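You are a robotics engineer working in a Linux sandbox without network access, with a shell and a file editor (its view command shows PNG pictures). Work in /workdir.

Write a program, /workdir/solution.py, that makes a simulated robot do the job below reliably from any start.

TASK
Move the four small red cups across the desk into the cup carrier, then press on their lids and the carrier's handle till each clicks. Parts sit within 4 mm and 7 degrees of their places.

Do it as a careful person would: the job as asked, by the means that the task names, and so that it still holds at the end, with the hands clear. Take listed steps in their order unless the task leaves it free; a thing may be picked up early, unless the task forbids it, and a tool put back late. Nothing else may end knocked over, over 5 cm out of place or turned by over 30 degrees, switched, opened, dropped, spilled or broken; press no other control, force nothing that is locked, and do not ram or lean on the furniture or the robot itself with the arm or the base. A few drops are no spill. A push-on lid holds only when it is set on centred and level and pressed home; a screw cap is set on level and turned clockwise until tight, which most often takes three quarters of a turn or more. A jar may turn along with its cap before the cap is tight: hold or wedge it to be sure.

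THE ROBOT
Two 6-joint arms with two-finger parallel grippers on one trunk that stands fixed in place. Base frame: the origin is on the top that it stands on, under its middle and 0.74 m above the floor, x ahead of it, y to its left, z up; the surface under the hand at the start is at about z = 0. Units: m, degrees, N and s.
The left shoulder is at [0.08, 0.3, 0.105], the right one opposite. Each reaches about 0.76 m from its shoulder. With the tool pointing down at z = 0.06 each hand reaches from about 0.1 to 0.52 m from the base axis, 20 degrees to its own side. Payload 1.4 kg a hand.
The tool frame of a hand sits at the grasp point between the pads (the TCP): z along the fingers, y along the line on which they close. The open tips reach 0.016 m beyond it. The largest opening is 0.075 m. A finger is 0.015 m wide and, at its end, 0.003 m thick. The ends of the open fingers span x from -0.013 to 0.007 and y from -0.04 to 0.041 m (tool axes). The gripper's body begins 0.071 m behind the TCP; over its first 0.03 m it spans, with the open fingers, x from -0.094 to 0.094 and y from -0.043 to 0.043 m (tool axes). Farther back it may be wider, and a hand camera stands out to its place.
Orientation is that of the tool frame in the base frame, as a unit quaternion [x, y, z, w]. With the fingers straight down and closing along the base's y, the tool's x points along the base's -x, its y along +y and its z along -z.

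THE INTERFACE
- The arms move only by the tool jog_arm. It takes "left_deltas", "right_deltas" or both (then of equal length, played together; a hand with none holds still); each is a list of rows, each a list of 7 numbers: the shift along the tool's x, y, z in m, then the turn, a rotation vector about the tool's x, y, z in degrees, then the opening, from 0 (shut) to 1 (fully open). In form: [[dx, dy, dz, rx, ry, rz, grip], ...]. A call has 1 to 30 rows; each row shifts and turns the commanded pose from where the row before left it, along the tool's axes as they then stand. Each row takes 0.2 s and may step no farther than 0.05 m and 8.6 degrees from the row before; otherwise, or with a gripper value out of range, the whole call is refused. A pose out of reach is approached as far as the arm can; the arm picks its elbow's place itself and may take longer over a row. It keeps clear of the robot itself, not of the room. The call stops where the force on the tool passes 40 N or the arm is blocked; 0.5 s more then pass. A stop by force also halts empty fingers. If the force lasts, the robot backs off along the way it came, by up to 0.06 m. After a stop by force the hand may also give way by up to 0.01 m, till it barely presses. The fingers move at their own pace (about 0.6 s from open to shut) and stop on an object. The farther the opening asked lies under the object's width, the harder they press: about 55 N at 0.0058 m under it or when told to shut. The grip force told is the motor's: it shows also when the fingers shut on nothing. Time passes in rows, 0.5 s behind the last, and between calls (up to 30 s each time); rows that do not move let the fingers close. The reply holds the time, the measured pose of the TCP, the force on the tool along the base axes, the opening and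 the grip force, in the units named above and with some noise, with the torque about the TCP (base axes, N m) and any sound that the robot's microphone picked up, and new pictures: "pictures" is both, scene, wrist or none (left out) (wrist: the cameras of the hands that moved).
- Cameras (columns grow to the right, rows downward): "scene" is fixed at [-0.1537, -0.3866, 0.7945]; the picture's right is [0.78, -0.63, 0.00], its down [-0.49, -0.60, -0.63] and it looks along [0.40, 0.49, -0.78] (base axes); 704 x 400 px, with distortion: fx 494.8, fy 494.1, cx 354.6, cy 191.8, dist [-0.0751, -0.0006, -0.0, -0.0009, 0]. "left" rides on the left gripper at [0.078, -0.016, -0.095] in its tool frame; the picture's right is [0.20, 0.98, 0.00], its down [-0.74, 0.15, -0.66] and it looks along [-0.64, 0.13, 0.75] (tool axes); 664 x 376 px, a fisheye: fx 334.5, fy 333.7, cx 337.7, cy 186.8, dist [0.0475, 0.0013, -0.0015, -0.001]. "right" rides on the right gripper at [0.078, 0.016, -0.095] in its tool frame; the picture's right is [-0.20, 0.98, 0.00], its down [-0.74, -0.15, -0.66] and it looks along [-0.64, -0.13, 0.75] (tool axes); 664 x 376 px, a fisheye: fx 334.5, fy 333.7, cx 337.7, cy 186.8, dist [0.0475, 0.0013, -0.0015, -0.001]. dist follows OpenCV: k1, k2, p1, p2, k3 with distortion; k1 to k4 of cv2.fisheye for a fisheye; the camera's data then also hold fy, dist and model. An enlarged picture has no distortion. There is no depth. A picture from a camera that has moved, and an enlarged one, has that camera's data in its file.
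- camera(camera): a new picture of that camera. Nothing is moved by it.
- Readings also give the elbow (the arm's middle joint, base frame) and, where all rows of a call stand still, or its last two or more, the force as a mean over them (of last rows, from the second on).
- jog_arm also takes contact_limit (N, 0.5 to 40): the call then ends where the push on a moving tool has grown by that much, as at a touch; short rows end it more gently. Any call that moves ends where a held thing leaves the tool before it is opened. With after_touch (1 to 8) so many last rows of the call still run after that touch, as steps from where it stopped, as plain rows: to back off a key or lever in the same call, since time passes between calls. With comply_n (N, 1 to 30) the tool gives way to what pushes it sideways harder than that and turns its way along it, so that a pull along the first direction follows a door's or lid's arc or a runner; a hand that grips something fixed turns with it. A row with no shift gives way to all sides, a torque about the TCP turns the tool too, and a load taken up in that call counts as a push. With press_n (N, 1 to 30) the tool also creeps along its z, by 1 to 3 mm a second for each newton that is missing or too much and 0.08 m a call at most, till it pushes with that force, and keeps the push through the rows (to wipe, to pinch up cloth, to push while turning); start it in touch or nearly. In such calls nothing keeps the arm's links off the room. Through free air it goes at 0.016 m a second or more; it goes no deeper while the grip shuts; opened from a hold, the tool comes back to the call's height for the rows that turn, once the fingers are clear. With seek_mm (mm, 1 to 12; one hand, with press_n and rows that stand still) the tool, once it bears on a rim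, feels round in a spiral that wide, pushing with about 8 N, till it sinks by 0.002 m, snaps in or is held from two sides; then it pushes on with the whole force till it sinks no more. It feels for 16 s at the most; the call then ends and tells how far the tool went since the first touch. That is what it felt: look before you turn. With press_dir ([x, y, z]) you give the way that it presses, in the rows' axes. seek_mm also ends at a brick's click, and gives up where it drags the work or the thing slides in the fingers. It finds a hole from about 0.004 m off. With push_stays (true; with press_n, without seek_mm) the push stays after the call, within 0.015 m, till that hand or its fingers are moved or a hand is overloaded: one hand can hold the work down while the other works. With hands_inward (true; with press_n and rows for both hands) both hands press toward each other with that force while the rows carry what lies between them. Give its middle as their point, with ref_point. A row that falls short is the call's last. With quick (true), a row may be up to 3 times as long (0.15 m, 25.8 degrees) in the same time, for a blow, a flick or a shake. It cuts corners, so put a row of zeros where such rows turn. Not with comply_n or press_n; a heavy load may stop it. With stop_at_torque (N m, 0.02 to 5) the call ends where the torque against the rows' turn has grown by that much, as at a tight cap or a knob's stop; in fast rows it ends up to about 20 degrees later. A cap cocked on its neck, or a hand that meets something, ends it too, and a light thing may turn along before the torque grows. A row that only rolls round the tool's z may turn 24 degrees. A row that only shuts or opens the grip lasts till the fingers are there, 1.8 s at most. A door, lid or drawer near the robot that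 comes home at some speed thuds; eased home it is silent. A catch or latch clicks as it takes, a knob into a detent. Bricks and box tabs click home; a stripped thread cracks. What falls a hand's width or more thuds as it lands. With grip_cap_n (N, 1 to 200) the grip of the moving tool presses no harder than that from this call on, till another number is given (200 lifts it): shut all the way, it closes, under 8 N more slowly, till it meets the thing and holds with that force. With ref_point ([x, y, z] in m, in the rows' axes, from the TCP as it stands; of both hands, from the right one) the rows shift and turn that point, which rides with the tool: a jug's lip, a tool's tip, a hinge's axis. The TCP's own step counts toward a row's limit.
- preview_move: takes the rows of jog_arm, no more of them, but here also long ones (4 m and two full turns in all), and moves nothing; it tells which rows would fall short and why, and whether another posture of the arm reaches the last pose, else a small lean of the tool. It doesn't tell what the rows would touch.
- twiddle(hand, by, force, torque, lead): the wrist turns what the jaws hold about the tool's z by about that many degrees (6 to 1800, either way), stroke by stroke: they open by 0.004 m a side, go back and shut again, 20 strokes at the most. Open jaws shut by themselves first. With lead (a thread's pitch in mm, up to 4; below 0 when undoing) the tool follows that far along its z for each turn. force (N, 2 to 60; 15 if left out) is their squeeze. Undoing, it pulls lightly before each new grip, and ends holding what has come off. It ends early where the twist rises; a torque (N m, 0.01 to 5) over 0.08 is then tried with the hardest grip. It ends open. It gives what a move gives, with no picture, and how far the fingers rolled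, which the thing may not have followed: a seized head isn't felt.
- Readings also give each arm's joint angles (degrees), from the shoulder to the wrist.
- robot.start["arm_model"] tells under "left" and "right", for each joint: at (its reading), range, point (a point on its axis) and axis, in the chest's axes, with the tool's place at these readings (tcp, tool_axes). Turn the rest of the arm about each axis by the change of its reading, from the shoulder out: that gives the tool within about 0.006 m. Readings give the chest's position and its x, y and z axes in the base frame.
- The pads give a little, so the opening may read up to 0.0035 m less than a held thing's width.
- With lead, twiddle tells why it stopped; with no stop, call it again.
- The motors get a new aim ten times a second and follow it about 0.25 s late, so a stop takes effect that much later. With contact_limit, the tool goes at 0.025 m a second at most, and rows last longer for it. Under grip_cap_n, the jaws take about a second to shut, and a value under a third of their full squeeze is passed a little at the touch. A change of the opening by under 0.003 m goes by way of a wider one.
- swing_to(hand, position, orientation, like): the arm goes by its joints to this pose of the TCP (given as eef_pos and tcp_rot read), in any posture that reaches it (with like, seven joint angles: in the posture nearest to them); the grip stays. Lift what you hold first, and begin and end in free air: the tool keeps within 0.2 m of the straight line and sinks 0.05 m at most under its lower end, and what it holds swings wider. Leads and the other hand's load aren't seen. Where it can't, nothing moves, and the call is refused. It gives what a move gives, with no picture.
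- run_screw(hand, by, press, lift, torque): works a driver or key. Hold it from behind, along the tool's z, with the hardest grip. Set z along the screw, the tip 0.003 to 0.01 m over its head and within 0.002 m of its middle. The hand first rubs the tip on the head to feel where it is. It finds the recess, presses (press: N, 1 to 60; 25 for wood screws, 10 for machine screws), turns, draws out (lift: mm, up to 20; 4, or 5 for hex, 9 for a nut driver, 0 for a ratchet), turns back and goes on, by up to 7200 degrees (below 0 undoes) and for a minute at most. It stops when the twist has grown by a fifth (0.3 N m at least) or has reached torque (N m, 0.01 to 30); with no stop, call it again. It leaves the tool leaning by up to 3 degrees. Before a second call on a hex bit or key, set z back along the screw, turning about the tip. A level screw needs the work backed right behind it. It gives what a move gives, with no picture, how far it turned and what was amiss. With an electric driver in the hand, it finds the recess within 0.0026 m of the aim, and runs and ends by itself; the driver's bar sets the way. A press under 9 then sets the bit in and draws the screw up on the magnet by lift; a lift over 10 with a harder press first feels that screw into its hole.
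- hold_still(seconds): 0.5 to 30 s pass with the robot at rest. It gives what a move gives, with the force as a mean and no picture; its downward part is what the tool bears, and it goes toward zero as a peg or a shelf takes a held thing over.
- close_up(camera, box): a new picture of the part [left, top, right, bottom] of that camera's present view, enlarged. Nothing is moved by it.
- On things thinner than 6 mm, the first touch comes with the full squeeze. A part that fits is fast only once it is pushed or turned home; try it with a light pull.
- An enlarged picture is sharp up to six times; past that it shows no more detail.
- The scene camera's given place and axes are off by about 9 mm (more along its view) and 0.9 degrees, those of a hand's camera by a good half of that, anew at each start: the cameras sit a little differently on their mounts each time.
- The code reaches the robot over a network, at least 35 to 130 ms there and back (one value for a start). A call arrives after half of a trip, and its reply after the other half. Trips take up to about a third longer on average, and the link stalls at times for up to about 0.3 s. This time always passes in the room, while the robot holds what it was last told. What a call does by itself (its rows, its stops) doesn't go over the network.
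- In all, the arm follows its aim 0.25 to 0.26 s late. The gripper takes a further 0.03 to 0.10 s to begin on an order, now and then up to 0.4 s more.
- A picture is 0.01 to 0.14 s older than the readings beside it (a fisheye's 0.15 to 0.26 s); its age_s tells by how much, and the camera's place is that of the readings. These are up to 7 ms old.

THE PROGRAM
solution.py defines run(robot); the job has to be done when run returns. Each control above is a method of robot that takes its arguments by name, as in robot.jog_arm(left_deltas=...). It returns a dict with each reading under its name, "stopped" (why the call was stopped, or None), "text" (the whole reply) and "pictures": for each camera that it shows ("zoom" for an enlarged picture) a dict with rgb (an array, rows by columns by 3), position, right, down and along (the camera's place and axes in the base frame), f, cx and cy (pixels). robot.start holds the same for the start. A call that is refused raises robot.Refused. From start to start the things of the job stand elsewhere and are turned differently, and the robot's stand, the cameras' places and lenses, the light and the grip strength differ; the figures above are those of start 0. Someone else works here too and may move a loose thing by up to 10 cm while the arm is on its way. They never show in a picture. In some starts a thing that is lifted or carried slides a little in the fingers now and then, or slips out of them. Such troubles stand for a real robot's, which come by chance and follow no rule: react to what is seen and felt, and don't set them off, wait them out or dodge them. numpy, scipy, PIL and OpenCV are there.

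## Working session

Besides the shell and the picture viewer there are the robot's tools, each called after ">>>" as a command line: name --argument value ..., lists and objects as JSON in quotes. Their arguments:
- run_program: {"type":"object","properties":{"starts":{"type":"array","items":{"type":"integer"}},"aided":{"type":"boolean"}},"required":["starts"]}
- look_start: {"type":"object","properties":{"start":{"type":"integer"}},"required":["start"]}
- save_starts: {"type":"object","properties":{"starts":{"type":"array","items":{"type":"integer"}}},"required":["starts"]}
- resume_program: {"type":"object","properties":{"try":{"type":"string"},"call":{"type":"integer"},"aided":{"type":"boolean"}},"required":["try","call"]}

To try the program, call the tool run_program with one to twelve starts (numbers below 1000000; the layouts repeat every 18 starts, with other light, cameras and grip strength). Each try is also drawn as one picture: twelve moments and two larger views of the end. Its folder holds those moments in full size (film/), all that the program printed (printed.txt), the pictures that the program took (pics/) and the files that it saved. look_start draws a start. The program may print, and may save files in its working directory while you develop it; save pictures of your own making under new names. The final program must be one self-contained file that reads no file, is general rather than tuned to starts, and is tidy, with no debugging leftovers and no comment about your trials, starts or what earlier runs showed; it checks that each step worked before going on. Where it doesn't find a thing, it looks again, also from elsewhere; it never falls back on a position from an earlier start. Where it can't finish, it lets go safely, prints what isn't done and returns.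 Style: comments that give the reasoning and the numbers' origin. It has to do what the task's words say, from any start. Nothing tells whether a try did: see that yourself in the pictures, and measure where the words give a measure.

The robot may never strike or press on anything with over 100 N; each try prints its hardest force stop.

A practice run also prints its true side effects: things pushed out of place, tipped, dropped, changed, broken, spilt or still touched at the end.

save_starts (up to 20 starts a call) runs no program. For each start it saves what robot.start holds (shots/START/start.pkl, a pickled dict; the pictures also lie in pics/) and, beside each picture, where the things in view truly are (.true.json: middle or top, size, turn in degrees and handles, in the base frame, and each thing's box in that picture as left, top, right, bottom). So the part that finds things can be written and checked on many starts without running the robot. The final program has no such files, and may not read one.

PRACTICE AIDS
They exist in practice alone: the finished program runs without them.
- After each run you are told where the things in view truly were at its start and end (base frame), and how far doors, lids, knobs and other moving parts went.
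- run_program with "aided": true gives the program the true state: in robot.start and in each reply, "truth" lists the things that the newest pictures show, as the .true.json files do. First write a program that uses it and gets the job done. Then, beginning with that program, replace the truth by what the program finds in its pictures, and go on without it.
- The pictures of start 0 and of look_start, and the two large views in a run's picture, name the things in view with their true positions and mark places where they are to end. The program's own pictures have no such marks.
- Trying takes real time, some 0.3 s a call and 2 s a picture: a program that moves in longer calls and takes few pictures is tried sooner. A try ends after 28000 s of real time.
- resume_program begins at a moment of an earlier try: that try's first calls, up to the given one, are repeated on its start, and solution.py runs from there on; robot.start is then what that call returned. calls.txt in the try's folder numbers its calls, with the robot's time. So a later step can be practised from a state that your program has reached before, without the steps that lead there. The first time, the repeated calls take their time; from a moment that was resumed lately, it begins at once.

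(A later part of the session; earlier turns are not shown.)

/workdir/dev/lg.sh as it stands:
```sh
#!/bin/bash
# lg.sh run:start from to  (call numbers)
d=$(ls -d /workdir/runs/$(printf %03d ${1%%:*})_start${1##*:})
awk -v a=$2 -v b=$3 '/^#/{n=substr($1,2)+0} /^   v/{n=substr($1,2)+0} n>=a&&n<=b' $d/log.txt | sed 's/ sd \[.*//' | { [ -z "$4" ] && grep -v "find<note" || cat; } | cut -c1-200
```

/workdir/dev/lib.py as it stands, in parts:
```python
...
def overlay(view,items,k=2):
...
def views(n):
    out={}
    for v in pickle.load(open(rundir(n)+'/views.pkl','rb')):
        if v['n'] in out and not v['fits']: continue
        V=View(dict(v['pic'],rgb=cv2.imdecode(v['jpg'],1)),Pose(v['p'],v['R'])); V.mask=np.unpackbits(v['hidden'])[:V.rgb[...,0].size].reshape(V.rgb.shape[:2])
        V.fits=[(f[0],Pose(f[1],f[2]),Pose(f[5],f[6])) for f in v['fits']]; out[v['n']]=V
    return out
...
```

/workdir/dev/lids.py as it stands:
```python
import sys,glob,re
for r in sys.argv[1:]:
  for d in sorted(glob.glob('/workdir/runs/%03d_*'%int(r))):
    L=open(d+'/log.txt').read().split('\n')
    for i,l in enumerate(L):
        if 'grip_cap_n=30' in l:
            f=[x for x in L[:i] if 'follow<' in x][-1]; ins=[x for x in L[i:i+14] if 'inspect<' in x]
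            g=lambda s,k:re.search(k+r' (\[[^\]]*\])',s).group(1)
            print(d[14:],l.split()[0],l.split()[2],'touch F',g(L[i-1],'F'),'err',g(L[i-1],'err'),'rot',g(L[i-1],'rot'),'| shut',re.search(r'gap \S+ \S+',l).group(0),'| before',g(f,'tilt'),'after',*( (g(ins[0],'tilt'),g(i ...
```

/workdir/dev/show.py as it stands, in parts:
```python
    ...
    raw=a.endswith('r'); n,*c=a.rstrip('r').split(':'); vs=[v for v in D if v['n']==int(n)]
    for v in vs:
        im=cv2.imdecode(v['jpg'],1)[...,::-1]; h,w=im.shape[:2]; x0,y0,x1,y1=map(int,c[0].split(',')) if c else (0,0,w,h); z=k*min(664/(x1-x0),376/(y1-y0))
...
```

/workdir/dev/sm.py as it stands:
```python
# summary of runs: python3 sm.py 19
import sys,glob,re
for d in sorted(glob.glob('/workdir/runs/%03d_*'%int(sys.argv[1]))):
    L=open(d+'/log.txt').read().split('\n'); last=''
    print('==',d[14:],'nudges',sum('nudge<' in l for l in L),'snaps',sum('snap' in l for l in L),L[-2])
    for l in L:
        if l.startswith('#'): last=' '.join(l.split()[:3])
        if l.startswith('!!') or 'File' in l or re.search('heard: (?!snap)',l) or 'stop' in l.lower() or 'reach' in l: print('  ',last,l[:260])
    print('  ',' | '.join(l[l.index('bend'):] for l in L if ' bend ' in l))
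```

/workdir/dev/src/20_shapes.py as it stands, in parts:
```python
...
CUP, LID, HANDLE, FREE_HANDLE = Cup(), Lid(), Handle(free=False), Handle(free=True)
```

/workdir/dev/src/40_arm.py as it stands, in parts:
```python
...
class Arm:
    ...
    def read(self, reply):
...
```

>>> run_program --starts '[26,30,20,29,27,19]'

```text
start 26: the program ran to its end; ended at 484 s after 284 calls; force stops 0; side effects: none; picture: runs/021_start26/film.png
truly, at the start (base frame, m): small red cup middle [0.423, 0.297, 0.048], turned 116.0 degrees; small red cup middle [0.369, 0.211, 0.048], turned 76.0 degrees; small red cup middle [0.248, 0.323, 0.048], turned -149.0 degrees; small red cup middle [0.161, 0.207, 0.048], turned -68.0 degrees; small black lid middle [0.34, -0.1, 0.018], turned -90.0 degrees; small black lid middle [0.261, -0.21, 0.018], turned -176.0 degrees; small black lid middle [0.172, -0.156, 0.018], turned -109.0 degrees; small black lid middle [0.439, -0.038, 0.018], turned -91.0 degrees; carrier handle middle [0.415, 0.045, 0.071], turned -90.0 degrees; display module middle [0.38, -0.305, 0.022], turned -90.0 degrees; encoder knob middle [0.38, -0.38, 0.028], turned -90.0 degrees; driver module middle [0.31, -0.281, 0.024], turned -90.0 degrees; driver module middle [0.31, -0.334, 0.024], turned -90.0 degrees; driver module middle [0.31, -0.387, 0.024], turned -90.0 degrees; plug-in relay middle [0.24, -0.3, 0.033], turned -90.0 degrees; plug-in relay middle [0.24, -0.375, 0.033], turned -90.0 degrees
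truly, at the end (base frame, m): small red cup middle [0.233, 0.088, 0.051], turned 64.0 degrees; small red cup middle [0.318, 0.088, 0.051], turned 53.0 degrees; small red cup middle [0.318, 0.002, 0.051], turned 157.0 degrees; small red cup middle [0.232, 0.002, 0.051], turned -116.0 degrees; small black lid middle [0.233, 0.088, 0.092], turned -115.0 degrees; small black lid middle [0.232, 0.002, 0.092], turned 176.0 degrees; small black lid middle [0.318, 0.088, 0.092], turned -71.0 degrees; small black lid middle [0.318, 0.002, 0.092], turned -82.0 degrees; carrier handle middle [0.275, 0.045, 0.088], turned -90.0 degrees; plug-in relay middle [0.24, -0.375, 0.033], turned -90.0 degrees; driver module middle [0.31, -0.387, 0.024], turned -90.0 degrees; plug-in relay middle [0.24, -0.3, 0.033], turned -90.0 degrees; driver module middle [0.31, -0.334, 0.024], turned -90.0 degrees; encoder knob middle [0.38, -0.38, 0.028], turned -90.0 degrees; driver module middle [0.31, -0.281, 0.024], turned -90.0 degrees; display module middle [0.38, -0.305, 0.022], turned -90.0 degrees
Trying again: a lid is not where it was.
Done: the four cups are in the carrier, and their lids and the handle have clicked home.

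start 30: the program ran to its end; ended at 537 s after 309 calls; force stops 0; side effects: none; picture: runs/021_start30/film.png
truly, at the start (base frame, m): small red cup middle [0.484, 0.334, 0.048], turned -88.0 degrees; small red cup middle [0.45, 0.247, 0.048], turned 123.0 degrees; small red cup middle [0.283, 0.334, 0.048], turned 5.0 degrees; small red cup middle [0.354, 0.245, 0.048], turned -8.0 degrees; small black lid middle [0.39, -0.1, 0.018], turned -90.0 degrees; small black lid middle [0.45, -0.186, 0.018], turned 18.0 degrees; small black lid middle [0.3, -0.171, 0.018], turned -81.0 degrees; small black lid middle [0.191, -0.127, 0.014], turned -74.0 degrees; carrier handle middle [0.465, 0.045, 0.071], turned -90.0 degrees; display module middle [0.43, -0.305, 0.022], turned -90.0 degrees; driver module middle [0.36, -0.281, 0.024], turned -90.0 degrees; driver module middle [0.36, -0.334, 0.024], turned -90.0 degrees; encoder knob middle [0.43, -0.38, 0.028], turned -90.0 degrees; plug-in relay middle [0.29, -0.3, 0.033], turned -90.0 degrees; driver module middle [0.36, -0.387, 0.024], turned -90.0 degrees; plug-in relay middle [0.29, -0.375, 0.033], turned -90.0 degrees
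truly, at the end (base frame, m): small red cup middle [0.282, 0.088, 0.051], turned -137.0 degrees; small red cup middle [0.282, 0.002, 0.051], turned 77.0 degrees; small red cup middle [0.368, 0.002, 0.051], turned -44.0 degrees; small red cup middle [0.368, 0.088, 0.051], turned -32.0 degrees; small black lid middle [0.368, 0.002, 0.092], turned -107.0 degrees; small black lid middle [0.282, 0.002, 0.092], turned 28.0 degrees; small black lid middle [0.282, 0.088, 0.092], turned -36.0 degrees; small black lid middle [0.368, 0.088, 0.092], turned -105.0 degrees; carrier handle middle [0.325, 0.045, 0.088], turned -91.0 degrees; plug-in relay middle [0.29, -0.375, 0.033], turned -90.0 degrees; plug-in relay middle [0.29, -0.3, 0.033], turned -90.0 degrees; driver module middle [0.36, -0.387, 0.024], turned -90.0 degrees; driver module middle [0.36, -0.334, 0.024], turned -90.0 degrees; driver module middle [0.36, -0.281, 0.024], turned -90.0 degrees; encoder knob middle [0.43, -0.38, 0.028], turned -90.0 degrees; display module middle [0.43, -0.305, 0.022], turned -90.0 degrees
Done: the four cups are in the carrier, and their lids and the handle have clicked home.

start 20: the program ran to its end; ended at 387 s after 208 calls; force stops 0; side effects: none; picture: runs/021_start20/film.png
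truly, at the start (base frame, m): small red cup middle [0.23, 0.302, 0.048], turned 142.0 degrees; small red cup middle [0.438, 0.242, 0.048], turned -120.0 degrees; small red cup middle [0.498, 0.38, 0.048], turned 60.0 degrees; small red cup middle [0.334, 0.246, 0.048], turned -95.0 degrees; small black lid middle [0.445, -0.131, 0.018], turned -56.0 degrees; small black lid middle [0.123, 0.027, 0.008], turned -56.0 degrees; small black lid middle [0.275, -0.053, 0.018], turned -90.0 degrees; small black lid middle [0.268, -0.146, 0.018], turned -90.0 degrees; carrier handle middle [0.465, 0.095, 0.071], turned -90.0 degrees; driver module middle [0.36, -0.284, 0.024], turned -90.0 degrees; encoder knob middle [0.43, -0.33, 0.028], turned -90.0 degrees; display module middle [0.43, -0.255, 0.022], turned -90.0 degrees; driver module middle [0.36, -0.337, 0.024], turned -90.0 degrees; driver module middle [0.36, -0.231, 0.024], turned -90.0 degrees; plug-in relay middle [0.29, -0.325, 0.033], turned -90.0 degrees; plug-in relay middle [0.29, -0.25, 0.033], turned -90.0 degrees
truly, at the end (base frame, m): small red cup middle [0.369, 0.052, 0.051], turned 87.0 degrees; small red cup middle [0.282, 0.052, 0.051], turned -160.0 degrees; small red cup middle [0.57, 0.385, 0.024], turned 87.0 degrees; small red cup middle [0.369, 0.138, 0.051], turned -112.0 degrees; small black lid middle [0.445, -0.131, 0.018], turned -56.0 degrees; small black lid middle [0.123, 0.027, 0.008], turned -56.0 degrees; small black lid middle [0.275, -0.053, 0.018], turned -90.0 degrees; small black lid middle [0.268, -0.146, 0.018], turned -90.0 degrees; carrier handle middle [0.465, 0.095, 0.071], turned -90.0 degrees; plug-in relay middle [0.29, -0.325, 0.033], turned -90.0 degrees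; driver module middle [0.36, -0.337, 0.024], turned -90.0 degrees; plug-in relay middle [0.29, -0.25, 0.033], turned -90.0 degrees; driver module middle [0.36, -0.284, 0.024], turned -90.0 degrees; controller main board middle [0.35, -0.505, 0.027], turned -90.0 degrees; controller kit board middle [0.36, -0.505, 0.01], turned -90.0 degrees; encoder knob middle [0.43, -0.33, 0.028], turned -90.0 degrees
Trying again: the cup does not sit in the fingers as it should.
Trying again: the cup does not sit in the fingers as it should.
Trying again: a cup is not where it was.
Not done, since no loose cup was found. Not in place: cup, lid, lid, lid, lid, handle.

start 29: the program ran to its end; ended at 518 s after 309 calls; force stops 0; side effects: none; picture: runs/021_start29/film.png
truly, at the start (base frame, m): small red cup middle [0.491, 0.328, 0.048], turned -64.0 degrees; small red cup middle [0.438, 0.192, 0.048], turned -120.0 degrees; small red cup middle [0.339, 0.238, 0.048], turned 99.0 degrees; small red cup middle [0.241, 0.271, 0.048], turned 177.0 degrees; small black lid middle [0.492, -0.196, 0.018], turned 5.0 degrees; small black lid middle [0.379, -0.184, 0.018], turned -5.0 degrees; small black lid middle [0.275, -0.103, 0.018], turned -90.0 degrees; small black lid middle [0.187, -0.192, 0.013], turned -130.0 degrees; carrier handle middle [0.465, 0.045, 0.071], turned -90.0 degrees; display module middle [0.43, -0.305, 0.022], turned -90.0 degrees; driver module middle [0.36, -0.281, 0.024], turned -90.0 degrees; driver module middle [0.36, -0.334, 0.024], turned -90.0 degrees; encoder knob middle [0.43, -0.38, 0.028], turned -90.0 degrees; plug-in relay middle [0.29, -0.3, 0.033], turned -90.0 degrees; driver module middle [0.36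, -0.387, 0.024], turned -90.0 degrees; plug-in relay middle [0.29, -0.375, 0.033], turned -90.0 degrees
truly, at the end (base frame, m): small red cup middle [0.283, 0.088, 0.051], turned -112.0 degrees; small red cup middle [0.283, 0.002, 0.051], turned -155.0 degrees; small red cup middle [0.368, 0.088, 0.051], turned 81.0 degrees; small red cup middle [0.369, 0.002, 0.051], turned 168.0 degrees; small black lid middle [0.369, 0.002, 0.092], turned -58.0 degrees; small black lid middle [0.283, 0.002, 0.092], turned 13.0 degrees; small black lid middle [0.368, 0.088, 0.092], turned -63.0 degrees; small black lid middle [0.283, 0.088, 0.092], turned -129.0 degrees; carrier handle middle [0.325, 0.045, 0.088], turned -90.0 degrees; plug-in relay middle [0.29, -0.375, 0.033], turned -90.0 degrees; plug-in relay middle [0.29, -0.3, 0.033], turned -90.0 degrees; driver module middle [0.36, -0.387, 0.024], turned -90.0 degrees; driver module middle [0.36, -0.334, 0.024], turned -90.0 degrees; driver module middle [0.36, -0.281, 0.024], turned -90.0 degrees; display module middle [0.43, -0.305, 0.022], turned -90.0 degrees; controller main board middle [0.35, -0.555, 0.027], turned -90.0 degrees
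Trying again: a cup is not where it was.
Trying again: the right hand cannot reach [ 0.188 -0.197  0.02 ].
Done: the four cups are in the carrier, and their lids and the handle have clicked home.

start 27: the program ran to its end; ended at 475 s after 290 calls; force stops 0; side effects: none; picture: runs/021_start27/film.png
truly, at the start (base frame, m): small red cup middle [0.497, 0.367, 0.048], turned -100.0 degrees; small red cup middle [0.438, 0.242, 0.048], turned -120.0 degrees; small red cup middle [0.328, 0.374, 0.048], turned -54.0 degrees; small red cup middle [0.241, 0.269, 0.048], turned 89.0 degrees; small black lid middle [0.39, -0.05, 0.018], turned -90.0 degrees; small black lid middle [0.435, -0.139, 0.018], turned -17.0 degrees; small black lid middle [0.275, -0.053, 0.018], turned -90.0 degrees; small black lid middle [0.121, -0.119, 0.008], turned -150.0 degrees; carrier handle middle [0.465, 0.095, 0.071], turned -90.0 degrees; driver module middle [0.36, -0.284, 0.024], turned -90.0 degrees; encoder knob middle [0.43, -0.33, 0.028], turned -90.0 degrees; display module middle [0.43, -0.255, 0.022], turned -90.0 degrees; driver module middle [0.36, -0.337, 0.024], turned -90.0 degrees; driver module middle [0.36, -0.231, 0.024], turned -90.0 degrees; plug-in relay middle [0.29, -0.325, 0.033], turned -90.0 degrees; plug-in relay middle [0.29, -0.25, 0.033], turned -90.0 degrees
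truly, at the end (base frame, m): small red cup middle [0.283, 0.138, 0.051], turned -145.0 degrees; small red cup middle [0.282, 0.052, 0.051], turned -161.0 degrees; small red cup middle [0.368, 0.138, 0.051], turned -96.0 degrees; small red cup middle [0.369, 0.052, 0.051], turned 59.0 degrees; small black lid middle [0.283, 0.138, 0.092], turned -6.0 degrees; small black lid middle [0.282, 0.052, 0.092], turned -11.0 degrees; small black lid middle [0.368, 0.138, 0.092], turned -59.0 degrees; small black lid middle [0.369, 0.052, 0.092], turned -108.0 degrees; carrier handle middle [0.325, 0.095, 0.088], turned -90.0 degrees; plug-in relay middle [0.29, -0.325, 0.033], turned -90.0 degrees; driver module middle [0.36, -0.337, 0.024], turned -90.0 degrees; plug-in relay middle [0.29, -0.25, 0.033], turned -90.0 degrees; driver module middle [0.36, -0.284, 0.024], turned -90.0 degrees; controller main board middle [0.35, -0.505, 0.027], turned -90.0 degrees; controller kit board middle [0.36, -0.505, 0.01], turned -90.0 degrees; encoder knob middle [0.43, -0.33, 0.028], turned -90.0 degrees
Done: the four cups are in the carrier, and their lids and the handle have clicked home.

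start 19: the program ran to its end; ended at 552 s after 348 calls; force stops 0; side effects: none; picture: runs/021_start19/film.png
truly, at the start (base frame, m): small red cup middle [0.483, 0.39, 0.048], turned 53.0 degrees; small red cup middle [0.314, 0.326, 0.048], turned -1.0 degrees; small red cup middle [0.235, 0.315, 0.048], turned -154.0 degrees; small red cup middle [0.315, 0.256, 0.048], turned 180.0 degrees; small black lid middle [0.39, -0.05, 0.018], turned -90.0 degrees; small black lid middle [0.437, -0.14, 0.018], turned -132.0 degrees; small black lid middle [0.275, -0.053, 0.018], turned -90.0 degrees; small black lid middle [0.268, -0.146, 0.018], turned -90.0 degrees; carrier handle middle [0.465, 0.095, 0.071], turned -90.0 degrees; driver module middle [0.36, -0.284, 0.024], turned -90.0 degrees; encoder knob middle [0.43, -0.33, 0.028], turned -90.0 degrees; display module middle [0.43, -0.255, 0.022], turned -90.0 degrees; driver module middle [0.36, -0.337, 0.024], turned -90.0 degrees; driver module middle [0.36, -0.231, 0.024], turned -90.0 degrees; plug-in relay middle [0.29, -0.325, 0.033], turned -90.0 degrees; plug-in relay middle [0.29, -0.25, 0.033], turned -90.0 degrees
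truly, at the end (base frame, m): small red cup middle [0.369, 0.138, 0.051], turned 14.0 degrees; small red cup middle [0.283, 0.137, 0.051], turned -24.0 degrees; small red cup middle [0.369, 0.052, 0.051], turned 150.0 degrees; small red cup middle [0.283, 0.052, 0.051], turned -158.0 degrees; small black lid middle [0.369, 0.052, 0.092], turned -139.0 degrees; small black lid middle [0.283, 0.052, 0.092], turned -127.0 degrees; small black lid middle [0.369, 0.138, 0.092], turned -60.0 degrees; small black lid middle [0.283, 0.137, 0.092], turned -61.0 degrees; carrier handle middle [0.325, 0.095, 0.088], turned -91.0 degrees; plug-in relay middle [0.29, -0.325, 0.033], turned -90.0 degrees; driver module middle [0.36, -0.337, 0.024], turned -90.0 degrees; plug-in relay middle [0.29, -0.25, 0.033], turned -90.0 degrees; driver module middle [0.36, -0.284, 0.024], turned -90.0 degrees; controller main board middle [0.35, -0.505, 0.027], turned -90.0 degrees; controller kit board middle [0.36, -0.505, 0.01], turned -90.0 degrees; encoder knob middle [0.43, -0.33, 0.028], turned -90.0 degrees
Trying again: the cup does not sit in the fingers as it should.
Trying again: the cup does not sit in the fingers as it should.
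Done: the four cups are in the carrier, and their lids and the handle have clicked home.
```

```bash
cd /workdir/dev; python3 sm.py 21 | cut -c1-220 | grep -v bend; python3 lids.py 21 | cut -c5-220 | sed 's/touch.*| shut//'
```

```text
== 021_start19 nudges 38 snaps 5 cpu 101 calls 348
   #132 204.6 l !! the cup does not sit in the fingers as it should inspect<lower
   #138 213.3 l !! the cup does not sit in the fingers as it should inspect<align
== 021_start20 nudges 13 snaps 0 cpu 109 calls 208
   #124 186.6 l !! the cup does not sit in the fingers as it should inspect<lower
   #130 195.2 l !! the cup does not sit in the fingers as it should inspect<align
   #147 231.0 l !! a cup is not where it was fetch<work
== 021_start26 nudges 11 snaps 5 cpu 101 calls 284
   #170 266.6 l !! a lid is not where it was fetch<work
== 021_start27 nudges 26 snaps 5 cpu 90 calls 290
== 021_start29 nudges 15 snaps 5 cpu 107 calls 309
   #22 52.3 l !! a cup is not where it was follow<take
   #213 361.5 r !! the right hand cannot reach [ 0.188 -0.197  0.02 ] reachable<move
== 021_start30 nudges 38 snaps 5 cpu 114 calls 309Traceback (most recent call last):
  File "/workdir/dev/lids.py", line 9, in <module>
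    print(d[14:],l.split()[0],l.split()[2],'touch F',g(L[i-1],'F'),'err',g(L[i-1],'err'),'rot',g(L[i-1],'rot'),'| shut',re.search(r'gap \S+ \S+',l).group(0),'| before',g(f,'tilt'),'after',*( (g(ins[0],'tilt'),g(ins[0],' d'),re.search(r'sup \S+',ins[0]).group(0)) if ins else ()))
                                                                         ~^^^^^^^^^^^^^^
  File "/workdir/dev/lids.py", line 8, in <lambda>
    g=lambda s,k:re.search(k+r' (\[[^\]]*\])',s).group(1)
                 ^^^^^^^^^^^^^^^^^^^^^^^^^^^^^^^^^^^^^
AttributeError: 'NoneType' object has no attribute 'group'
```

```bash
cd /workdir/dev; sed -i "s/g(L\[i-1\]/g(L[i-2]/g" lids.py; python3 lids.py 21 | cut -c5-220 | sed 's/touch.*| shut//'; ./lg.sh 21:20 100 147 | grep -v "sup 0.[0-2]" | cut -c1-160
```

```text
start19 #211 r  gap 60.5 27N | before [-0.4,0.1] after [-0.4,-0.2] [-0.8,-0.2,-0.4] sup 1.00/0.85
start19 #239 l  gap 60.5 28N | before [-0.5,0.3] after [0.4,-1.0] [-1.5,4.1,1.2] sup 0.95/0.80
start19 #269 l  gap 60.5 27N | before [-0.8,0.4] after [-1.2,0.2] [0.6,0.4,-0.2] sup 0.90/0.76
start19 #295 l  gap 60.1 27N | before [-0.5,0.2] after [-0.9,-0.3] [-1.0,1.3,0.8] sup 0.98/0.87
start26 #131 l  gap 61.0 28N | before [-1.1,0.3] after [0.5,0.7] [0.1,0.8,-0.9] sup 0.71/0.55
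start26 #155 l  gap 61.4 26N | before [-0.6,-0.1] after [-3.3,1.0] [-0.4,0.4,2.2] sup 0.97/0.83
start26 #205 r  gap 61.4 27N | before [-0.2,0.2] after [-1.4,-4.3] [0.3,-0.7,4.3] sup 0.98/0.87
start26 #232 l  gap 61.2 25N | before [-0.3,0.2] after [0.1,1.3] [0.4,1.6,0.8] sup 0.97/0.61
start27 #145 r  gap 61.2 28N | before [-0.3,0.3] after [-0.0,1.2] [1.0,-0.8,0.9] sup 0.97/0.85
start27 #170 l  gap 60.5 28N | before [-0.5,0.1] after [-0.7,-0.1] [-1.2,0.6,1.3] sup 0.97/0.85
start27 #196 l  gap 60.8 28N | before [-0.3,-0.6] after [-0.5,-0.9] [-2.0,0.6,-0.5] sup 0.97/0.83
start27 #221 l  gap 61.0 26N | before [-0.8,0.3] after [-0.5,0.3] [0.1,1.4,-0.2] sup 0.97/0.83
start29 #167 r  gap 61.3 31N | before [-0.1,-0.2] after [1.3,0.9] [-1.5,-0.4,1.1] sup 1.00/0.88
start29 #192 r  gap 60.2 29N | before [-0.3,-0.2] after [-0.7,2.7] [-0.6,1.4,1.2] sup 1.00/0.88
start29 #233 l  gap 60.3 32N | before [-0.9,0.3] after [-1.4,1.8] [-1.0,1.5,1.5] sup 0.98/0.82
start29 #258 l  gap 61.0 29N | before [-1.4,-10.0] after [2.1,-12.8] [-0.5,0.7,0.6] sup 0.95/0.83
start30 #164 r  gap 60.0 28N | before [0.0,0.4] after [0.2,-0.3] [-0.8,-2.8,-0.4] sup 0.98/0.84
start30 #188 r  gap 60.4 28N | before [0.0,0.5] after [0.1,0.7] [-1.2,-1.4,-0.2] sup 0.97/0.81
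start30 #216 r  gap 60.2 29N | before [0.1,0.2] after [0.6,1.3] [-5.9,-3.7,0.0] sup 1.00/0.84
start30 #247 l  gap 60.8 27N | before [-0.9,-10.7] after [-8.8,-14.1] [1.0,0.5,3.7] sup 0.93/0.76
#100 155.4 l move<go n20 [466.0,375.7,143.0] F [-11.2,-2.6,-5.2] gap 74.9 0N  err [-1.1,-1.3,-2.1] rot [0.2,-0.0,-0.2]
#102 158.7 l move<go n5 [494.8,381.4,130.2] F [9.8,0.6,3.8] gap 74.9 0N  err [1.5,-1.7,-0.9] rot [-0.4,0.3,0.5]
   v103 follow<take cup [502.2,381.7,11.9] d [5.3,1.6,1.1] tilt [0.4,-0.4] yaw -0.0 sup 0.95/0.79 seen 0.94
#104 160.2 l move<settle n4 [498.5,384.0,108.5] F [12.5,1.3,3.8] gap 74.9 0N  err [0.9,-0.6,-3.7] rot [-0.2,0.4,-0.3]
   v105 follow<take cup [501.1,382.0,12.8] d [-1.1,0.3,0.9] tilt [0.5,-0.4] yaw -0.0 sup 0.97/0.78 seen 1.00
#106 162.1 l move<settle n6 [497.6,384.6,78.3] F [10.8,1.5,2.7] gap 74.9 0N  err [1.2,-0.0,0.6] rot [-0.1,-0.1,0.2]
   v107 follow<take cup [501.5,381.8,12.3] d [0.4,-0.2,-0.5] tilt [0.4,-0.3] yaw -0.0 sup 0.89/0.65 seen 0.92
#108 164.9 l fingers<take n3 [496.7,385.0,78.2] F [8.4,0.2,0.6] gap 49.7 6N grip_cap_n=6 
#109 166.1 l fingers<take n3 [496.7,385.1,78.3] F [8.4,1.1,0.3] gap 49.7 6N grip_cap_n=6 
#110 167.7 l move<take n5 [495.0,384.7,104.5] F [-9.0,-2.3,-4.7] gap 49.7 6N  err [-1.8,-0.3,-1.4] rot [-0.0,0.1,0.0]
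   v111 inspect<take held0.880 [497.7,382.0,39.7] d [-0.6,-0.3,0.1] tilt [0.3,0.1] yaw 10.9 sup 0.64/0.36 seen 0.68
   v111 inspect<take held0.895 [497.9,381.7,39.6] d [-0.4,-0.6,-0.0] tilt [0.0,0.0] yaw 10.9 sup 0.68/0.45 seen 0.67
   v111 inspect<take held0.910 [498.0,381.7,39.5] d [-0.3,-0.6,-0.1] tilt [-0.1,0.0] yaw 10.9 sup 0.92/0.56 seen 0.66
   v111 inspect<take held0.925 [498.3,381.8,39.3] d [-0.0,-0.5,-0.3] tilt [-0.3,-0.1] yaw 11.0 sup 0.96/0.75 seen 0.65
   v111 inspect<take held0.940 [498.9,382.1,39.0] d [0.6,-0.2,-0.6] tilt [-0.2,-0.1] yaw 11.0 sup 0.96/0.60 seen 0.64
   v111 inspect<take held0.955 [500.2,382.5,38.4] d [1.9,0.2,-1.1] tilt [-0.2,-0.5] yaw 11.0 sup 0.80/0.58 seen 0.64
   v111 inspect<take held0.970 [501.2,382.9,38.0] d [2.9,0.6,-1.6] tilt [-0.1,-0.8] yaw 10.9 sup 0.91/0.61 seen 0.64
   v111 inspect<take held0.985 [501.5,383.1,37.8] d [3.2,0.8,-1.8] tilt [-0.3,-0.9] yaw 10.9 sup 0.86/0.47 seen 0.64
   v111 inspect<take held1.000 [502.7,383.5,37.4] d [4.4,1.2,-2.2] tilt [-0.4,-1.3] yaw 10.9 sup 0.71/0.41 seen 0.64
#112 173.1 l move<go n21 [276.5,130.2,142.0] F [-3.2,5.5,-3.9] gap 49.7 6N  err [-0.9,0.0,1.5] rot [-0.0,0.3,0.4]
   v113 inspect<align held0.925 [280.6,136.5,79.6] d [-0.8,0.4,4.4] tilt [-0.7,0.4] yaw -35.8 sup 0.88/0.63 seen 0.64
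   v113 inspect<align held0.910 [280.3,136.7,79.8] d [-1.0,0.6,4.6] tilt [-0.6,0.4] yaw -35.9 sup 0.88/0.61 seen 0.64
   v113 track<align carrier [326.7,94.1,11.0] d [0.4,1.3,-0.9] tilt [-0.2,0.1] yaw 90.1 sup 0.90/0.61 seen 0.40
#114 175.0 l move<settle n5 [282.1,131.1,121.0] F [-0.7,-0.1,3.8] gap 49.7 5N  err [2.9,-0.7,2.7] rot [0.0,-0.8,-0.9] off [-0.7,-3.7,44.3]
#115 176.4 l nudge<settle n4 [279.8,132.0,117.0] F [0.1,0.8,1.8] gap 49.7 6N  e 2.7 3.0 went [-0.0,0.2,0.7,-0.1,0.1,1.5]
   v116 inspect<align held0.925 [283.8,137.3,54.6] d [0.0,-0.0,-0.0] tilt [-0.1,-0.0] yaw -35.3 sup 0.99/0.72 seen 0.64
   v116 inspect<align held0.910 [283.5,137.5,54.8] d [-0.3,0.2,0.2] tilt [-0.1,-0.1] yaw -35.4 sup 0.99/0.65 seen 0.64
   v116 track<align carrier [325.9,92.9,11.0] d [-0.8,-1.2,0.0] tilt [-0.1,0.2] yaw 90.0 sup 0.86/0.57 seen 0.37
#117 178.1 l nudge<settle n4 [278.2,132.0,114.4] F [2.1,0.0,2.9] gap 49.7 6N  e 1.9 2.0 went [0.1,0.1,0.5,-0.3,0.1,0.1]
#118 179.4 l nudge<settle n4 [277.1,130.4,114.1] F [-0.3,2.7,0.8] gap 49.7 6N  e 2.7 2.8 went [0.4,-0.0,0.1,-0.1,-0.1,-0.1]
#119 180.8 l nudge<settle n4 [277.8,128.4,114.2] F [-0.4,1.2,-0.3] gap 49.7 6N  e 1.6 1.7 went [0.4,0.1,-0.1,-0.3,0.3,0.1]
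   v120 inspect<align held0.925 [282.9,135.2,51.9] d [-0.0,0.0,0.0] tilt [-0.0,-0.3] yaw -35.6 sup 0.97/0.69 seen 0.64
   v120 inspect<align held0.910 [282.6,135.4,52.1] d [-0.3,0.2,0.3] tilt [0.0,-0.3] yaw -35.7 sup 0.96/0.62 seen 0.64
   v120 track<align carrier [326.7,93.4,11.1] d [0.8,0.5,0.1] tilt [-0.2,0.2] yaw 90.1 sup 0.89/0.57 seen 0.37
#121 182.4 l nudge<settle n4 [278.8,129.5,114.4] F [-2.7,2.4,-2.0] gap 49.7 6N  e 2.0 2.1 went [-0.1,0.2,-0.2,0.1,0.4,-0.1]
   v122 inspect<align held0.925 [284.1,135.5,51.9] d [0.0,0.0,-0.0] tilt [0.2,-0.6] yaw -35.5 sup 0.99/0.69 seen 0.64
   v122 inspect<align held0.910 [283.8,135.7,52.2] d [-0.3,0.2,0.3] tilt [0.3,-0.6] yaw -35.5 sup 0.96/0.65 seen 0.64
   v122 track<align carrier [326.5,92.8,11.2] d [-0.2,-0.6,0.1] tilt [-0.1,0.2] yaw 90.1 sup 0.86/0.61 seen 0.37
#123 184.3 l move<enter n5 [280.7,130.8,106.4] F [-1.0,-2.3,5.9] gap 49.3 6N  err [1.8,0.6,1.9] rot [0.7,-0.5,-0.4] off [1.4,-2.3,29.4]
#124 186.6 l move<lower n6 [275.0,134.2,81.1] F [-1.6,-0.3,6.7] gap 45.5 8N  err [-3.8,3.9,1.4] rot [1.1,1.2,-0.1] off [5.2,5.0,4.4]
   v125 inspect<lower held0.925 [278.7,143.8,15.1] d [0.7,3.0,-4.2] tilt [1.4,3.4] yaw -35.9 sup 0.41/0.27 seen 0.50
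   v125 inspect<lower held0.910 [278.5,143.7,15.3] d [0.6,2.9,-3.9] tilt [1.4,3.3] yaw -35.9 sup 0.44/0.28 seen 0.50
   v125 inspect<lower held0.910 [293.6,130.8,26.8] d [0.4,1.2,4.5] tilt [-8.4,-10.4] yaw -36.1 sup 0.33/0.23 seen 0.40
   v125 inspect<lower held0.910 [289.6,133.0,24.2] d [1.4,-0.3,3.6] tilt [-6.2,-7.3] yaw -36.0 sup 0.42/0.24 seen 0.40
   v125 inspect<lower held0.910 [283.3,138.3,19.6] d [0.3,1.3,0.0] tilt [-2.5,-1.7] yaw -36.0 sup 0.44/0.30 seen 0.44
   v125 inspect<lower held0.910 [278.6,143.7,15.5] d [0.7,2.9,-3.8] tilt [1.4,3.2] yaw -35.9 sup 0.44/0.28 seen 0.50
   v125 inspect<lower held0.910 [272.8,147.3,16.5] d [0.1,2.7,-3.1] tilt [3.0,6.0] yaw -35.9 sup 0.36/0.18 seen 0.51
!! the cup does not sit in the fingers as it should inspect<lower
#126 188.8 l recover<persist n4 [274.9,134.3,81.0] F [-2.0,-0.6,5.9] gap 45.5 8N 
#127 190.9 l move<recover n8 [279.2,132.2,131.7] F [-3.2,2.2,-4.2] gap 45.5 8N  err [4.0,-2.3,-8.7] rot [-0.2,-0.3,0.1]
#128 193.0 l move<go n7 [278.3,119.2,213.9] F [-3.8,5.0,-6.1] gap 45.5 8N  err [-0.3,0.7,3.8] rot [-0.2,-0.9,-0.1]
   v129 track<review carrier [324.4,94.9,11.5] d [-2.1,2.1,0.3] tilt [-0.4,0.4] yaw 90.0 sup 0.87/0.65 seen 0.47
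#130 195.2 l move<go n7 [278.2,129.2,135.6] F [3.9,-5.3,2.3] gap 45.5 8N  err [1.0,-1.5,-0.4] rot [0.3,0.5,0.1]
   v131 inspect<align held0.910 [302.3,121.7,79.4] d [0.6,1.4,0.2] tilt [-13.7,-18.0] yaw -35.7 sup 0.39/0.22 seen 0.63
   v131 inspect<align held0.910 [300.4,124.0,83.1] d [3.5,0.2,6.3] tilt [-10.4,-13.4] yaw -35.7 sup 0.35/0.21 seen 0.59
!! the cup does not sit in the fingers as it should inspect<align
#132 197.2 l recover<persist n4 [279.0,128.9,135.4] F [5.0,-4.6,2.6] gap 45.5 7N 
#133 198.5 l move<recover n4 [278.3,129.6,154.3] F [-3.8,3.7,-4.3] gap 45.5 8N  err [-0.6,0.6,-1.1] rot [-0.0,-0.0,0.1]
#134 203.8 l move<go n23 [501.1,384.0,106.6] F [11.0,1.0,3.3] gap 45.5 7N  err [1.8,-0.9,-2.4] rot [0.0,0.8,-0.7]
#135 204.9 l move<settle n3 [499.8,384.2,96.9] F [12.2,1.1,2.6] gap 45.5 8N  err [0.6,-0.7,0.7] rot [0.0,-0.4,0.4]
#136 206.7 l move<put_back n6 [499.1,385.0,74.7] F [1.5,-0.2,3.5] gap 45.5 8N  err [0.0,0.5,3.9] rot [0.2,-0.4,-0.1]
#137 207.7 l move<put_back n2 [499.1,385.2,74.9] F [3.4,0.4,2.0] gap 45.5 8N  err [-0.0,0.1,0.0] rot [0.0,0.0,-0.1]
#138 209.0 l fingers<let_go n3 [498.1,385.1,72.1] F [2.5,-1.5,1.3] gap 58.4 0N 
#139 211.8 l move<let_go n11 [500.1,386.4,185.6] F [-1.0,-0.6,-0.1] gap 58.4 0N  err [1.5,1.0,4.9] rot [0.5,-2.8,0.0]
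#140 213.2 l fingers<let_go n3 [500.0,386.8,185.5] F [-0.1,-1.6,0.6] gap 74.5 0N 
#141 214.3 l fingers<let_go n3 [499.9,386.9,185.5] F [-0.1,-0.3,0.7] gap 74.5 0N 
#142 215.2 l move<let_go n2 [499.9,387.1,185.2] F [-0.4,-1.1,0.9] gap 74.5 0N  err [-0.1,0.2,-0.5] rot [-0.0,0.1,0.0]
#143 216.4 l fingers<let_go n3 [499.9,387.1,185.1] F [-0.2,-0.8,0.9] gap 74.5 0N 
#145 221.9 l move<go n19 [275.9,120.4,211.5] F [-2.3,3.3,-4.7] gap 74.5 0N  err [-0.8,-0.5,1.7] rot [-0.3,1.0,0.4]
   v146 track<review carrier [325.7,93.7,11.0] d [1.4,-1.2,-0.5] tilt [-0.6,0.2] yaw 89.9 sup 0.90/0.60 seen 0.92
   v146 sits<review cup [368.5,50.9,15.5] d [-0.2,0.3,0.8] tilt [-0.5,-0.0] yaw 89.9 sup 0.67/0.53 seen 1.00
   v146 sits<review cup [282.6,51.0,15.2] d [0.1,0.2,0.2] tilt [-0.6,0.2] yaw 89.9 sup 0.66/0.56 seen 1.00
   v146 sits<review cup [368.3,137.2,14.8] d [-0.7,0.4,0.9] tilt [-0.3,0.2] yaw 89.9 sup 0.66/0.56 seen 1.00
   v146 sits<review lid [373.8,138.9,86.7] d [4.5,1.5,2.8] tilt [0.6,2.2] yaw 89.9 sup 0.33/0.21 seen 0.91
#147 231.0 l move<go n20 [471.2,379.4,152.6] F [1.0,-0.5,3.0] gap 74.5 0N  err [1.0,-0.3,5.3] rot [0.2,-0.3,-0.4]
!! a cup is not where it was fetch<work
```

```bash
cd /workdir/dev; sed -i "s/for v in vs:/for v in vs[:1] if raw else vs:/" show.py; ./lg.sh 21:19 128 140 | grep -v "sup 0.[0-2]" | cut -c1-160; python3 show.py 21:20 1.0 2 122r 125r 131r 148r; cp a.png b.png;  python3 show.py 21:19 1.0 2 133r 139r; python3 -c "
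import cv2,numpy as np
a=cv2.imread('a.png');b=cv2.imread('b.png');cv2.imwrite('a.png',np.vstack([b,a]))"
```

```text
   v128 inspect<align held0.895 [285.7,137.1,52.0] d [-0.0,0.0,0.0] tilt [-1.2,-0.1] yaw -36.7 sup 0.87/0.68 seen 0.65
   v128 inspect<align held0.880 [285.3,137.4,52.2] d [-0.4,0.2,0.2] tilt [-1.1,-0.2] yaw -36.8 sup 0.84/0.46 seen 0.66
   v128 track<align carrier [327.8,93.8,10.7] d [-0.8,0.3,-0.6] tilt [-0.1,0.4] yaw 90.4 sup 0.87/0.57 seen 0.44
#129 199.3 l move<enter n5 [282.7,142.7,105.6] F [0.9,1.2,6.9] gap 49.3 8N  err [1.5,-0.9,6.0] rot [-0.8,-0.7,0.1] off [-1.7,-2.2,33.5]
#130 200.7 l move<enter n4 [281.4,143.5,103.6] F [1.1,1.0,6.9] gap 49.1 7N  err [0.2,-0.1,6.9] rot [-0.5,-0.4,-0.0] off [-0.8,-0.6,31.4]
#131 202.3 l move<enter n5 [279.4,144.1,100.1] F [0.3,0.3,6.8] gap 49.0 6N  err [-1.7,0.4,6.4] rot [-0.2,-0.1,-0.2] off [0.2,1.6,27.8]
#132 204.6 l move<lower n6 [277.5,144.0,79.8] F [-0.4,2.0,4.7] gap 45.2 9N  err [-3.2,0.2,4.5] rot [-0.1,-0.1,0.1] off [0.1,3.2,7.5]
   v133 inspect<lower held0.895 [284.6,136.6,24.3] d [3.2,-0.7,2.8] tilt [0.3,3.1] yaw -36.7 sup 0.38/0.18 seen 0.45
   v133 inspect<lower held0.880 [283.9,137.0,24.7] d [2.6,-0.2,3.2] tilt [0.4,3.1] yaw -36.7 sup 0.41/0.22 seen 0.48
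   v133 inspect<lower held0.880 [289.7,133.9,25.2] d [3.0,0.5,3.2] tilt [-1.2,-0.1] yaw -36.7 sup 0.43/0.28 seen 0.45
   v133 inspect<lower held0.880 [283.4,137.6,24.9] d [2.0,0.3,3.4] tilt [0.5,3.2] yaw -36.7 sup 0.38/0.21 seen 0.48
   v133 inspect<lower held0.880 [278.1,142.1,24.3] d [2.1,0.9,2.5] tilt [2.8,6.7] yaw -36.7 sup 0.33/0.15 seen 0.51
!! the cup does not sit in the fingers as it should inspect<lower
#134 206.8 l recover<persist n4 [277.5,144.0,79.7] F [-0.9,1.8,4.5] gap 45.2 9N 
#135 209.0 l move<recover n8 [282.5,141.1,133.5] F [-0.5,0.9,-3.6] gap 45.2 9N  err [4.4,-2.9,-2.3] rot [-0.6,-0.9,-0.0]
#136 211.1 l move<go n7 [282.2,133.0,206.2] F [-3.1,4.7,-5.7] gap 45.2 9N  err [0.4,-0.9,1.6] rot [-0.3,0.1,-0.2]
   v137 track<review carrier [325.3,95.3,10.3] d [-2.5,1.5,-0.4] tilt [-0.1,0.6] yaw 90.3 sup 0.92/0.71 seen 0.50
#138 213.3 l move<go n7 [275.7,144.7,130.9] F [4.5,-4.4,2.7] gap 45.2 9N  err [-3.8,0.8,-0.1] rot [0.6,0.8,-0.1]
   v139 inspect<align held0.880 [295.3,127.0,81.0] d [-3.5,4.0,3.1] tilt [-14.6,-17.9] yaw -36.6 sup 0.39/0.22 seen 0.73
   v139 inspect<align held0.880 [293.3,129.3,79.8] d [4.8,-1.2,6.0] tilt [-4.3,-4.9] yaw -36.6 sup 0.39/0.22 seen 0.61
!! the cup does not sit in the fingers as it should inspect<align
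#140 215.4 l recover<persist n4 [276.1,144.5,130.9] F [4.4,-3.0,3.2] gap 45.2 9N 
```

View /workdir/dev/a.png

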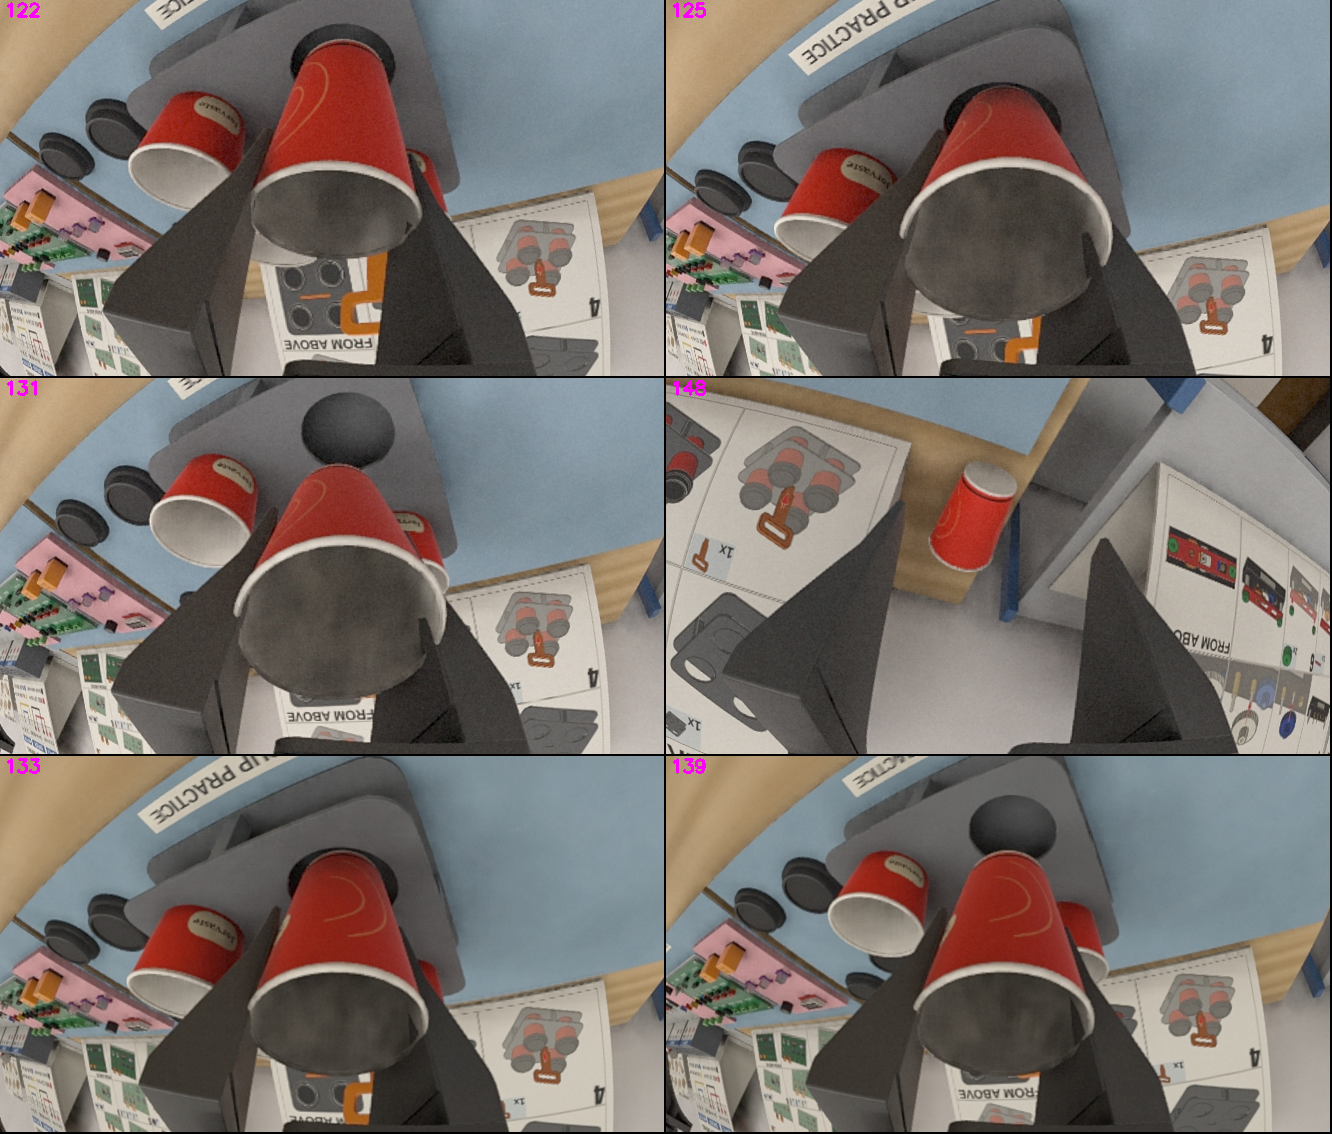

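```bash
cd /workdir/dev; cat > t20.py <<'E'
import sys,glob,re,numpy as np
np.set_printoptions(precision=1,suppress=True,linewidth=200)
g=lambda s,k:np.array(eval(re.search(k+r' (\[[^\]]*\])',s).group(1)))
for r in sys.argv[1:]:
  for d in sorted(glob.glob('/workdir/runs/%03d_*'%int(r))):
    L=open(d+'/log.txt').read().split('\n'); out=[]; sl=[]
    for i,l in enumerate(L):
        if 'move<lower' in l:
            e=[x for x in L[:i] if 'move<enter' in x][-1]
            ins=L[i+1]; yaw=np.radians(float(re.search(r'yaw (\S+)',ins).group(1)))
            tr=[x for x in L[:i] if 'track<' in x][-1]; cy=np.radians(float(re.search(r'yaw (\S+)',tr).group(1)))
            p=np.array(eval(l.split()[5])); b=np.arctan2(p[1]-300,p[0]-60)
            R=lambda a:np.array([[np.cos(a),-np.sin(a)],[np.sin(a),np.cos(a)]])
            f=lambda o:R(cy-b)@o[:2]
            out.append('%s>%s F%.0f'%(f(g(e,'off')),f(g(l,'off')),g(e,'F')[2]))
        if 'inspect<align' in l and L[i-1].startswith('#') and 'move<go' in L[i-1]: sl.append('%.0f'%g(l,' d')[2])
    print(d[14:],*out,'| slid',*sl)
E
python3 t20.py 19 20 21
```

```text
019_start0 [-0.1 -1.7]>[-0.5 -1.9] F3 [11.4 -1.9]>[34.1 -1. ] F6 [ 1.7 -0.4]>[3.1 0. ] F3 [-0.6  0.5]>[ 0.3 -0.1] F2 [ 2.2 -0.6]>[ 0.4 -0.4] F3 | slid 0 0 -4 2 -0 1 0 1
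019_start16 [-0.6  0.9]>[-1.6  0.8] F4 [-0.5 -0.4]>[-0.1  0.5] F3 [ 0.5 -0.1]>[0.9 0.1] F2 [0.6 0.2]>[-0.2  1.3] F4 | slid 2 -0 0 -0 0 -0 -0 -0 0
019_start33 [ 1.2 -0.1]>[ 2.  -0.3] F4 [ 1.4 -0.4]>[ 1.8 -0.7] F2 [-0.2  1.2]>[-0.3  1. ] F3 [-1.1 -0.8]>[-1.3  0.8] F3 | slid 0 0 0 1 0 -0 -0 0 0
019_start8 [ 0.9 -0.8]>[ 0.7 -0.9] F3 [-0.6 -0.8]>[-0.6 -0.7] F2 [1.8 0.1]>[ 1.9 -0.1] F3 [ 0.4 -0.6]>[-0.8 -0.6] F3 | slid 0 0 0 1 1 8
020_start0 [-0.6 -1.6]>[-1.9 -1.3] F2 [-0.8 -0.2]>[-0.5 -0.2] F3 [-0.5 -0.7]>[ 0.1 -0.2] F3 [-0.4 -2.3]>[-1.  -1.1] F3 [ 1.6 -2.1]>[-0.5 -2. ] F2 | slid 0 -1 0 0 -0 0 0 2 0 0
020_start12 [-0.8  0.1]>[-1.4  0.2] F3 [-1.2 -0.5]>[-0.3 -0.6] F2 [-1.4  0.1]>[-0.2  0.3] F3 [-0.9  0.2]>[-1.5  0.4] F2 | slid -0 -2 -0 1 0 -0 0 -0 0
020_start15 [-1.4  0. ]>[-2.1 -0. ] F1 [ 0.1 -0.7]>[ 1.  -0.7] F2 [ 0.2 -0.7]>[-0.9 -0.8] F3 [-1.  -0.7]>[-1.3  0. ] F3 | slid 0 -2 -1 1 0 -0 1 -0 -0
020_start8 [ 0.5 -0. ]>[0. 0.] F3 [-0.4 -1.3]>[-0.3 -1.2] F3 [ 1.  -0.8]>[-0.7 -0.8] F2 [ 0.3 -1.2]>[-0.1 -0.9] F3 | slid 0 -0 -1 1 1 -1
021_start19 [-0.6 -0.6]>[-1.8 -0.8] F2 [ 0.2 -0.6]>[-0.3 -0.5] F1 [ 1.3 -0.8]>[-0.4 -0.9] F2 [-1.4 -0.8]>[-2.6 -1.8] F7 [ 2.1 -0.7]>[ 0.8 -0.6] F4 | slid -0 -0 0 1 3 -1 0 -0 0 -3 0
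021_start20 [2.2 1. ]>[0.5 1.6] F3 [-1.   0.9]>[-1.1  0.5] F3 [0.9 0.4]>[1.5 0.8] F3 [1.  2.5]>[-7.1  1.1] F6 | slid 0 0 -1 4 -0
021_start26 [0.4 0.7]>[-0.6  1.1] F3 [0.3 1.7]>[0.1 1.5] F2 [-0.3  1. ]>[-1.6  1. ] F2 [-0.9  0.6]>[-1.  -0.4] F3 | slid 2 0 0 1 1 -0 -0 0 0
021_start27 [-0.6 -0.9]>[-2.4 -1. ] F3 [-0.8  0. ]>[-0.4 -0.1] F2 [ 0.2 -0.6]>[-1.9 -1.1] F2 [-0.7  1.1]>[-1.3  0.9] F3 | slid -1 -2 0 1 0 0 -0 0 0
021_start29 [-0.8  0.6]>[-0.3  0.9] F2 [0.2 1.8]>[-0.2  1.5] F2 [1.4 2.6]>[-0.1  2.7] F3 [-0.3  2.6]>[-0.5  1.8] F3 | slid 0 0 -0 1 0 -0 -0 -0 -0
021_start30 [-1.1  0.1]>[ 0.6 -0.1] F2 [ 1.1 -0.1]>[-0.7 -0.5] F4 [-0.5  3.4]>[-0.6  3.4] F1 [2.1 0.8]>[0.4 0.8] F3 | slid -2 1 4 0 -1 0 0 -0 0
```

```bash
cd /workdir/dev; cat > t21.py <<'E'
from lib import *
ims=[]
for run,n in (('21:20',111),('21:20',122),('21:19',128)):
    V=views(run); v=V[n]; name,p,g=[f for f in v.fits if f[0]=='Squeezed'][0]
    im=overlay(v,[(CUP,g)],4); ims.append(im[60:1100,900:1800])
cv2.imwrite('a.png',cv2.resize(np.hstack(ims),None,fx=0.7,fy=0.7,interpolation=cv2.INTER_AREA))
E
python3 t21.py
```

```text
Traceback (most recent call last):
  File "/workdir/dev/t21.py", line 4, in <module>
    V=views(run); v=V[n]; name,p,g=[f for f in v.fits if f[0]=='Squeezed'][0]
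                                   ~~~~~~~~~~~~~~~~~~~~~~~~~~~~~~~~~~~~~~~^^^
IndexError: list index out of range
```

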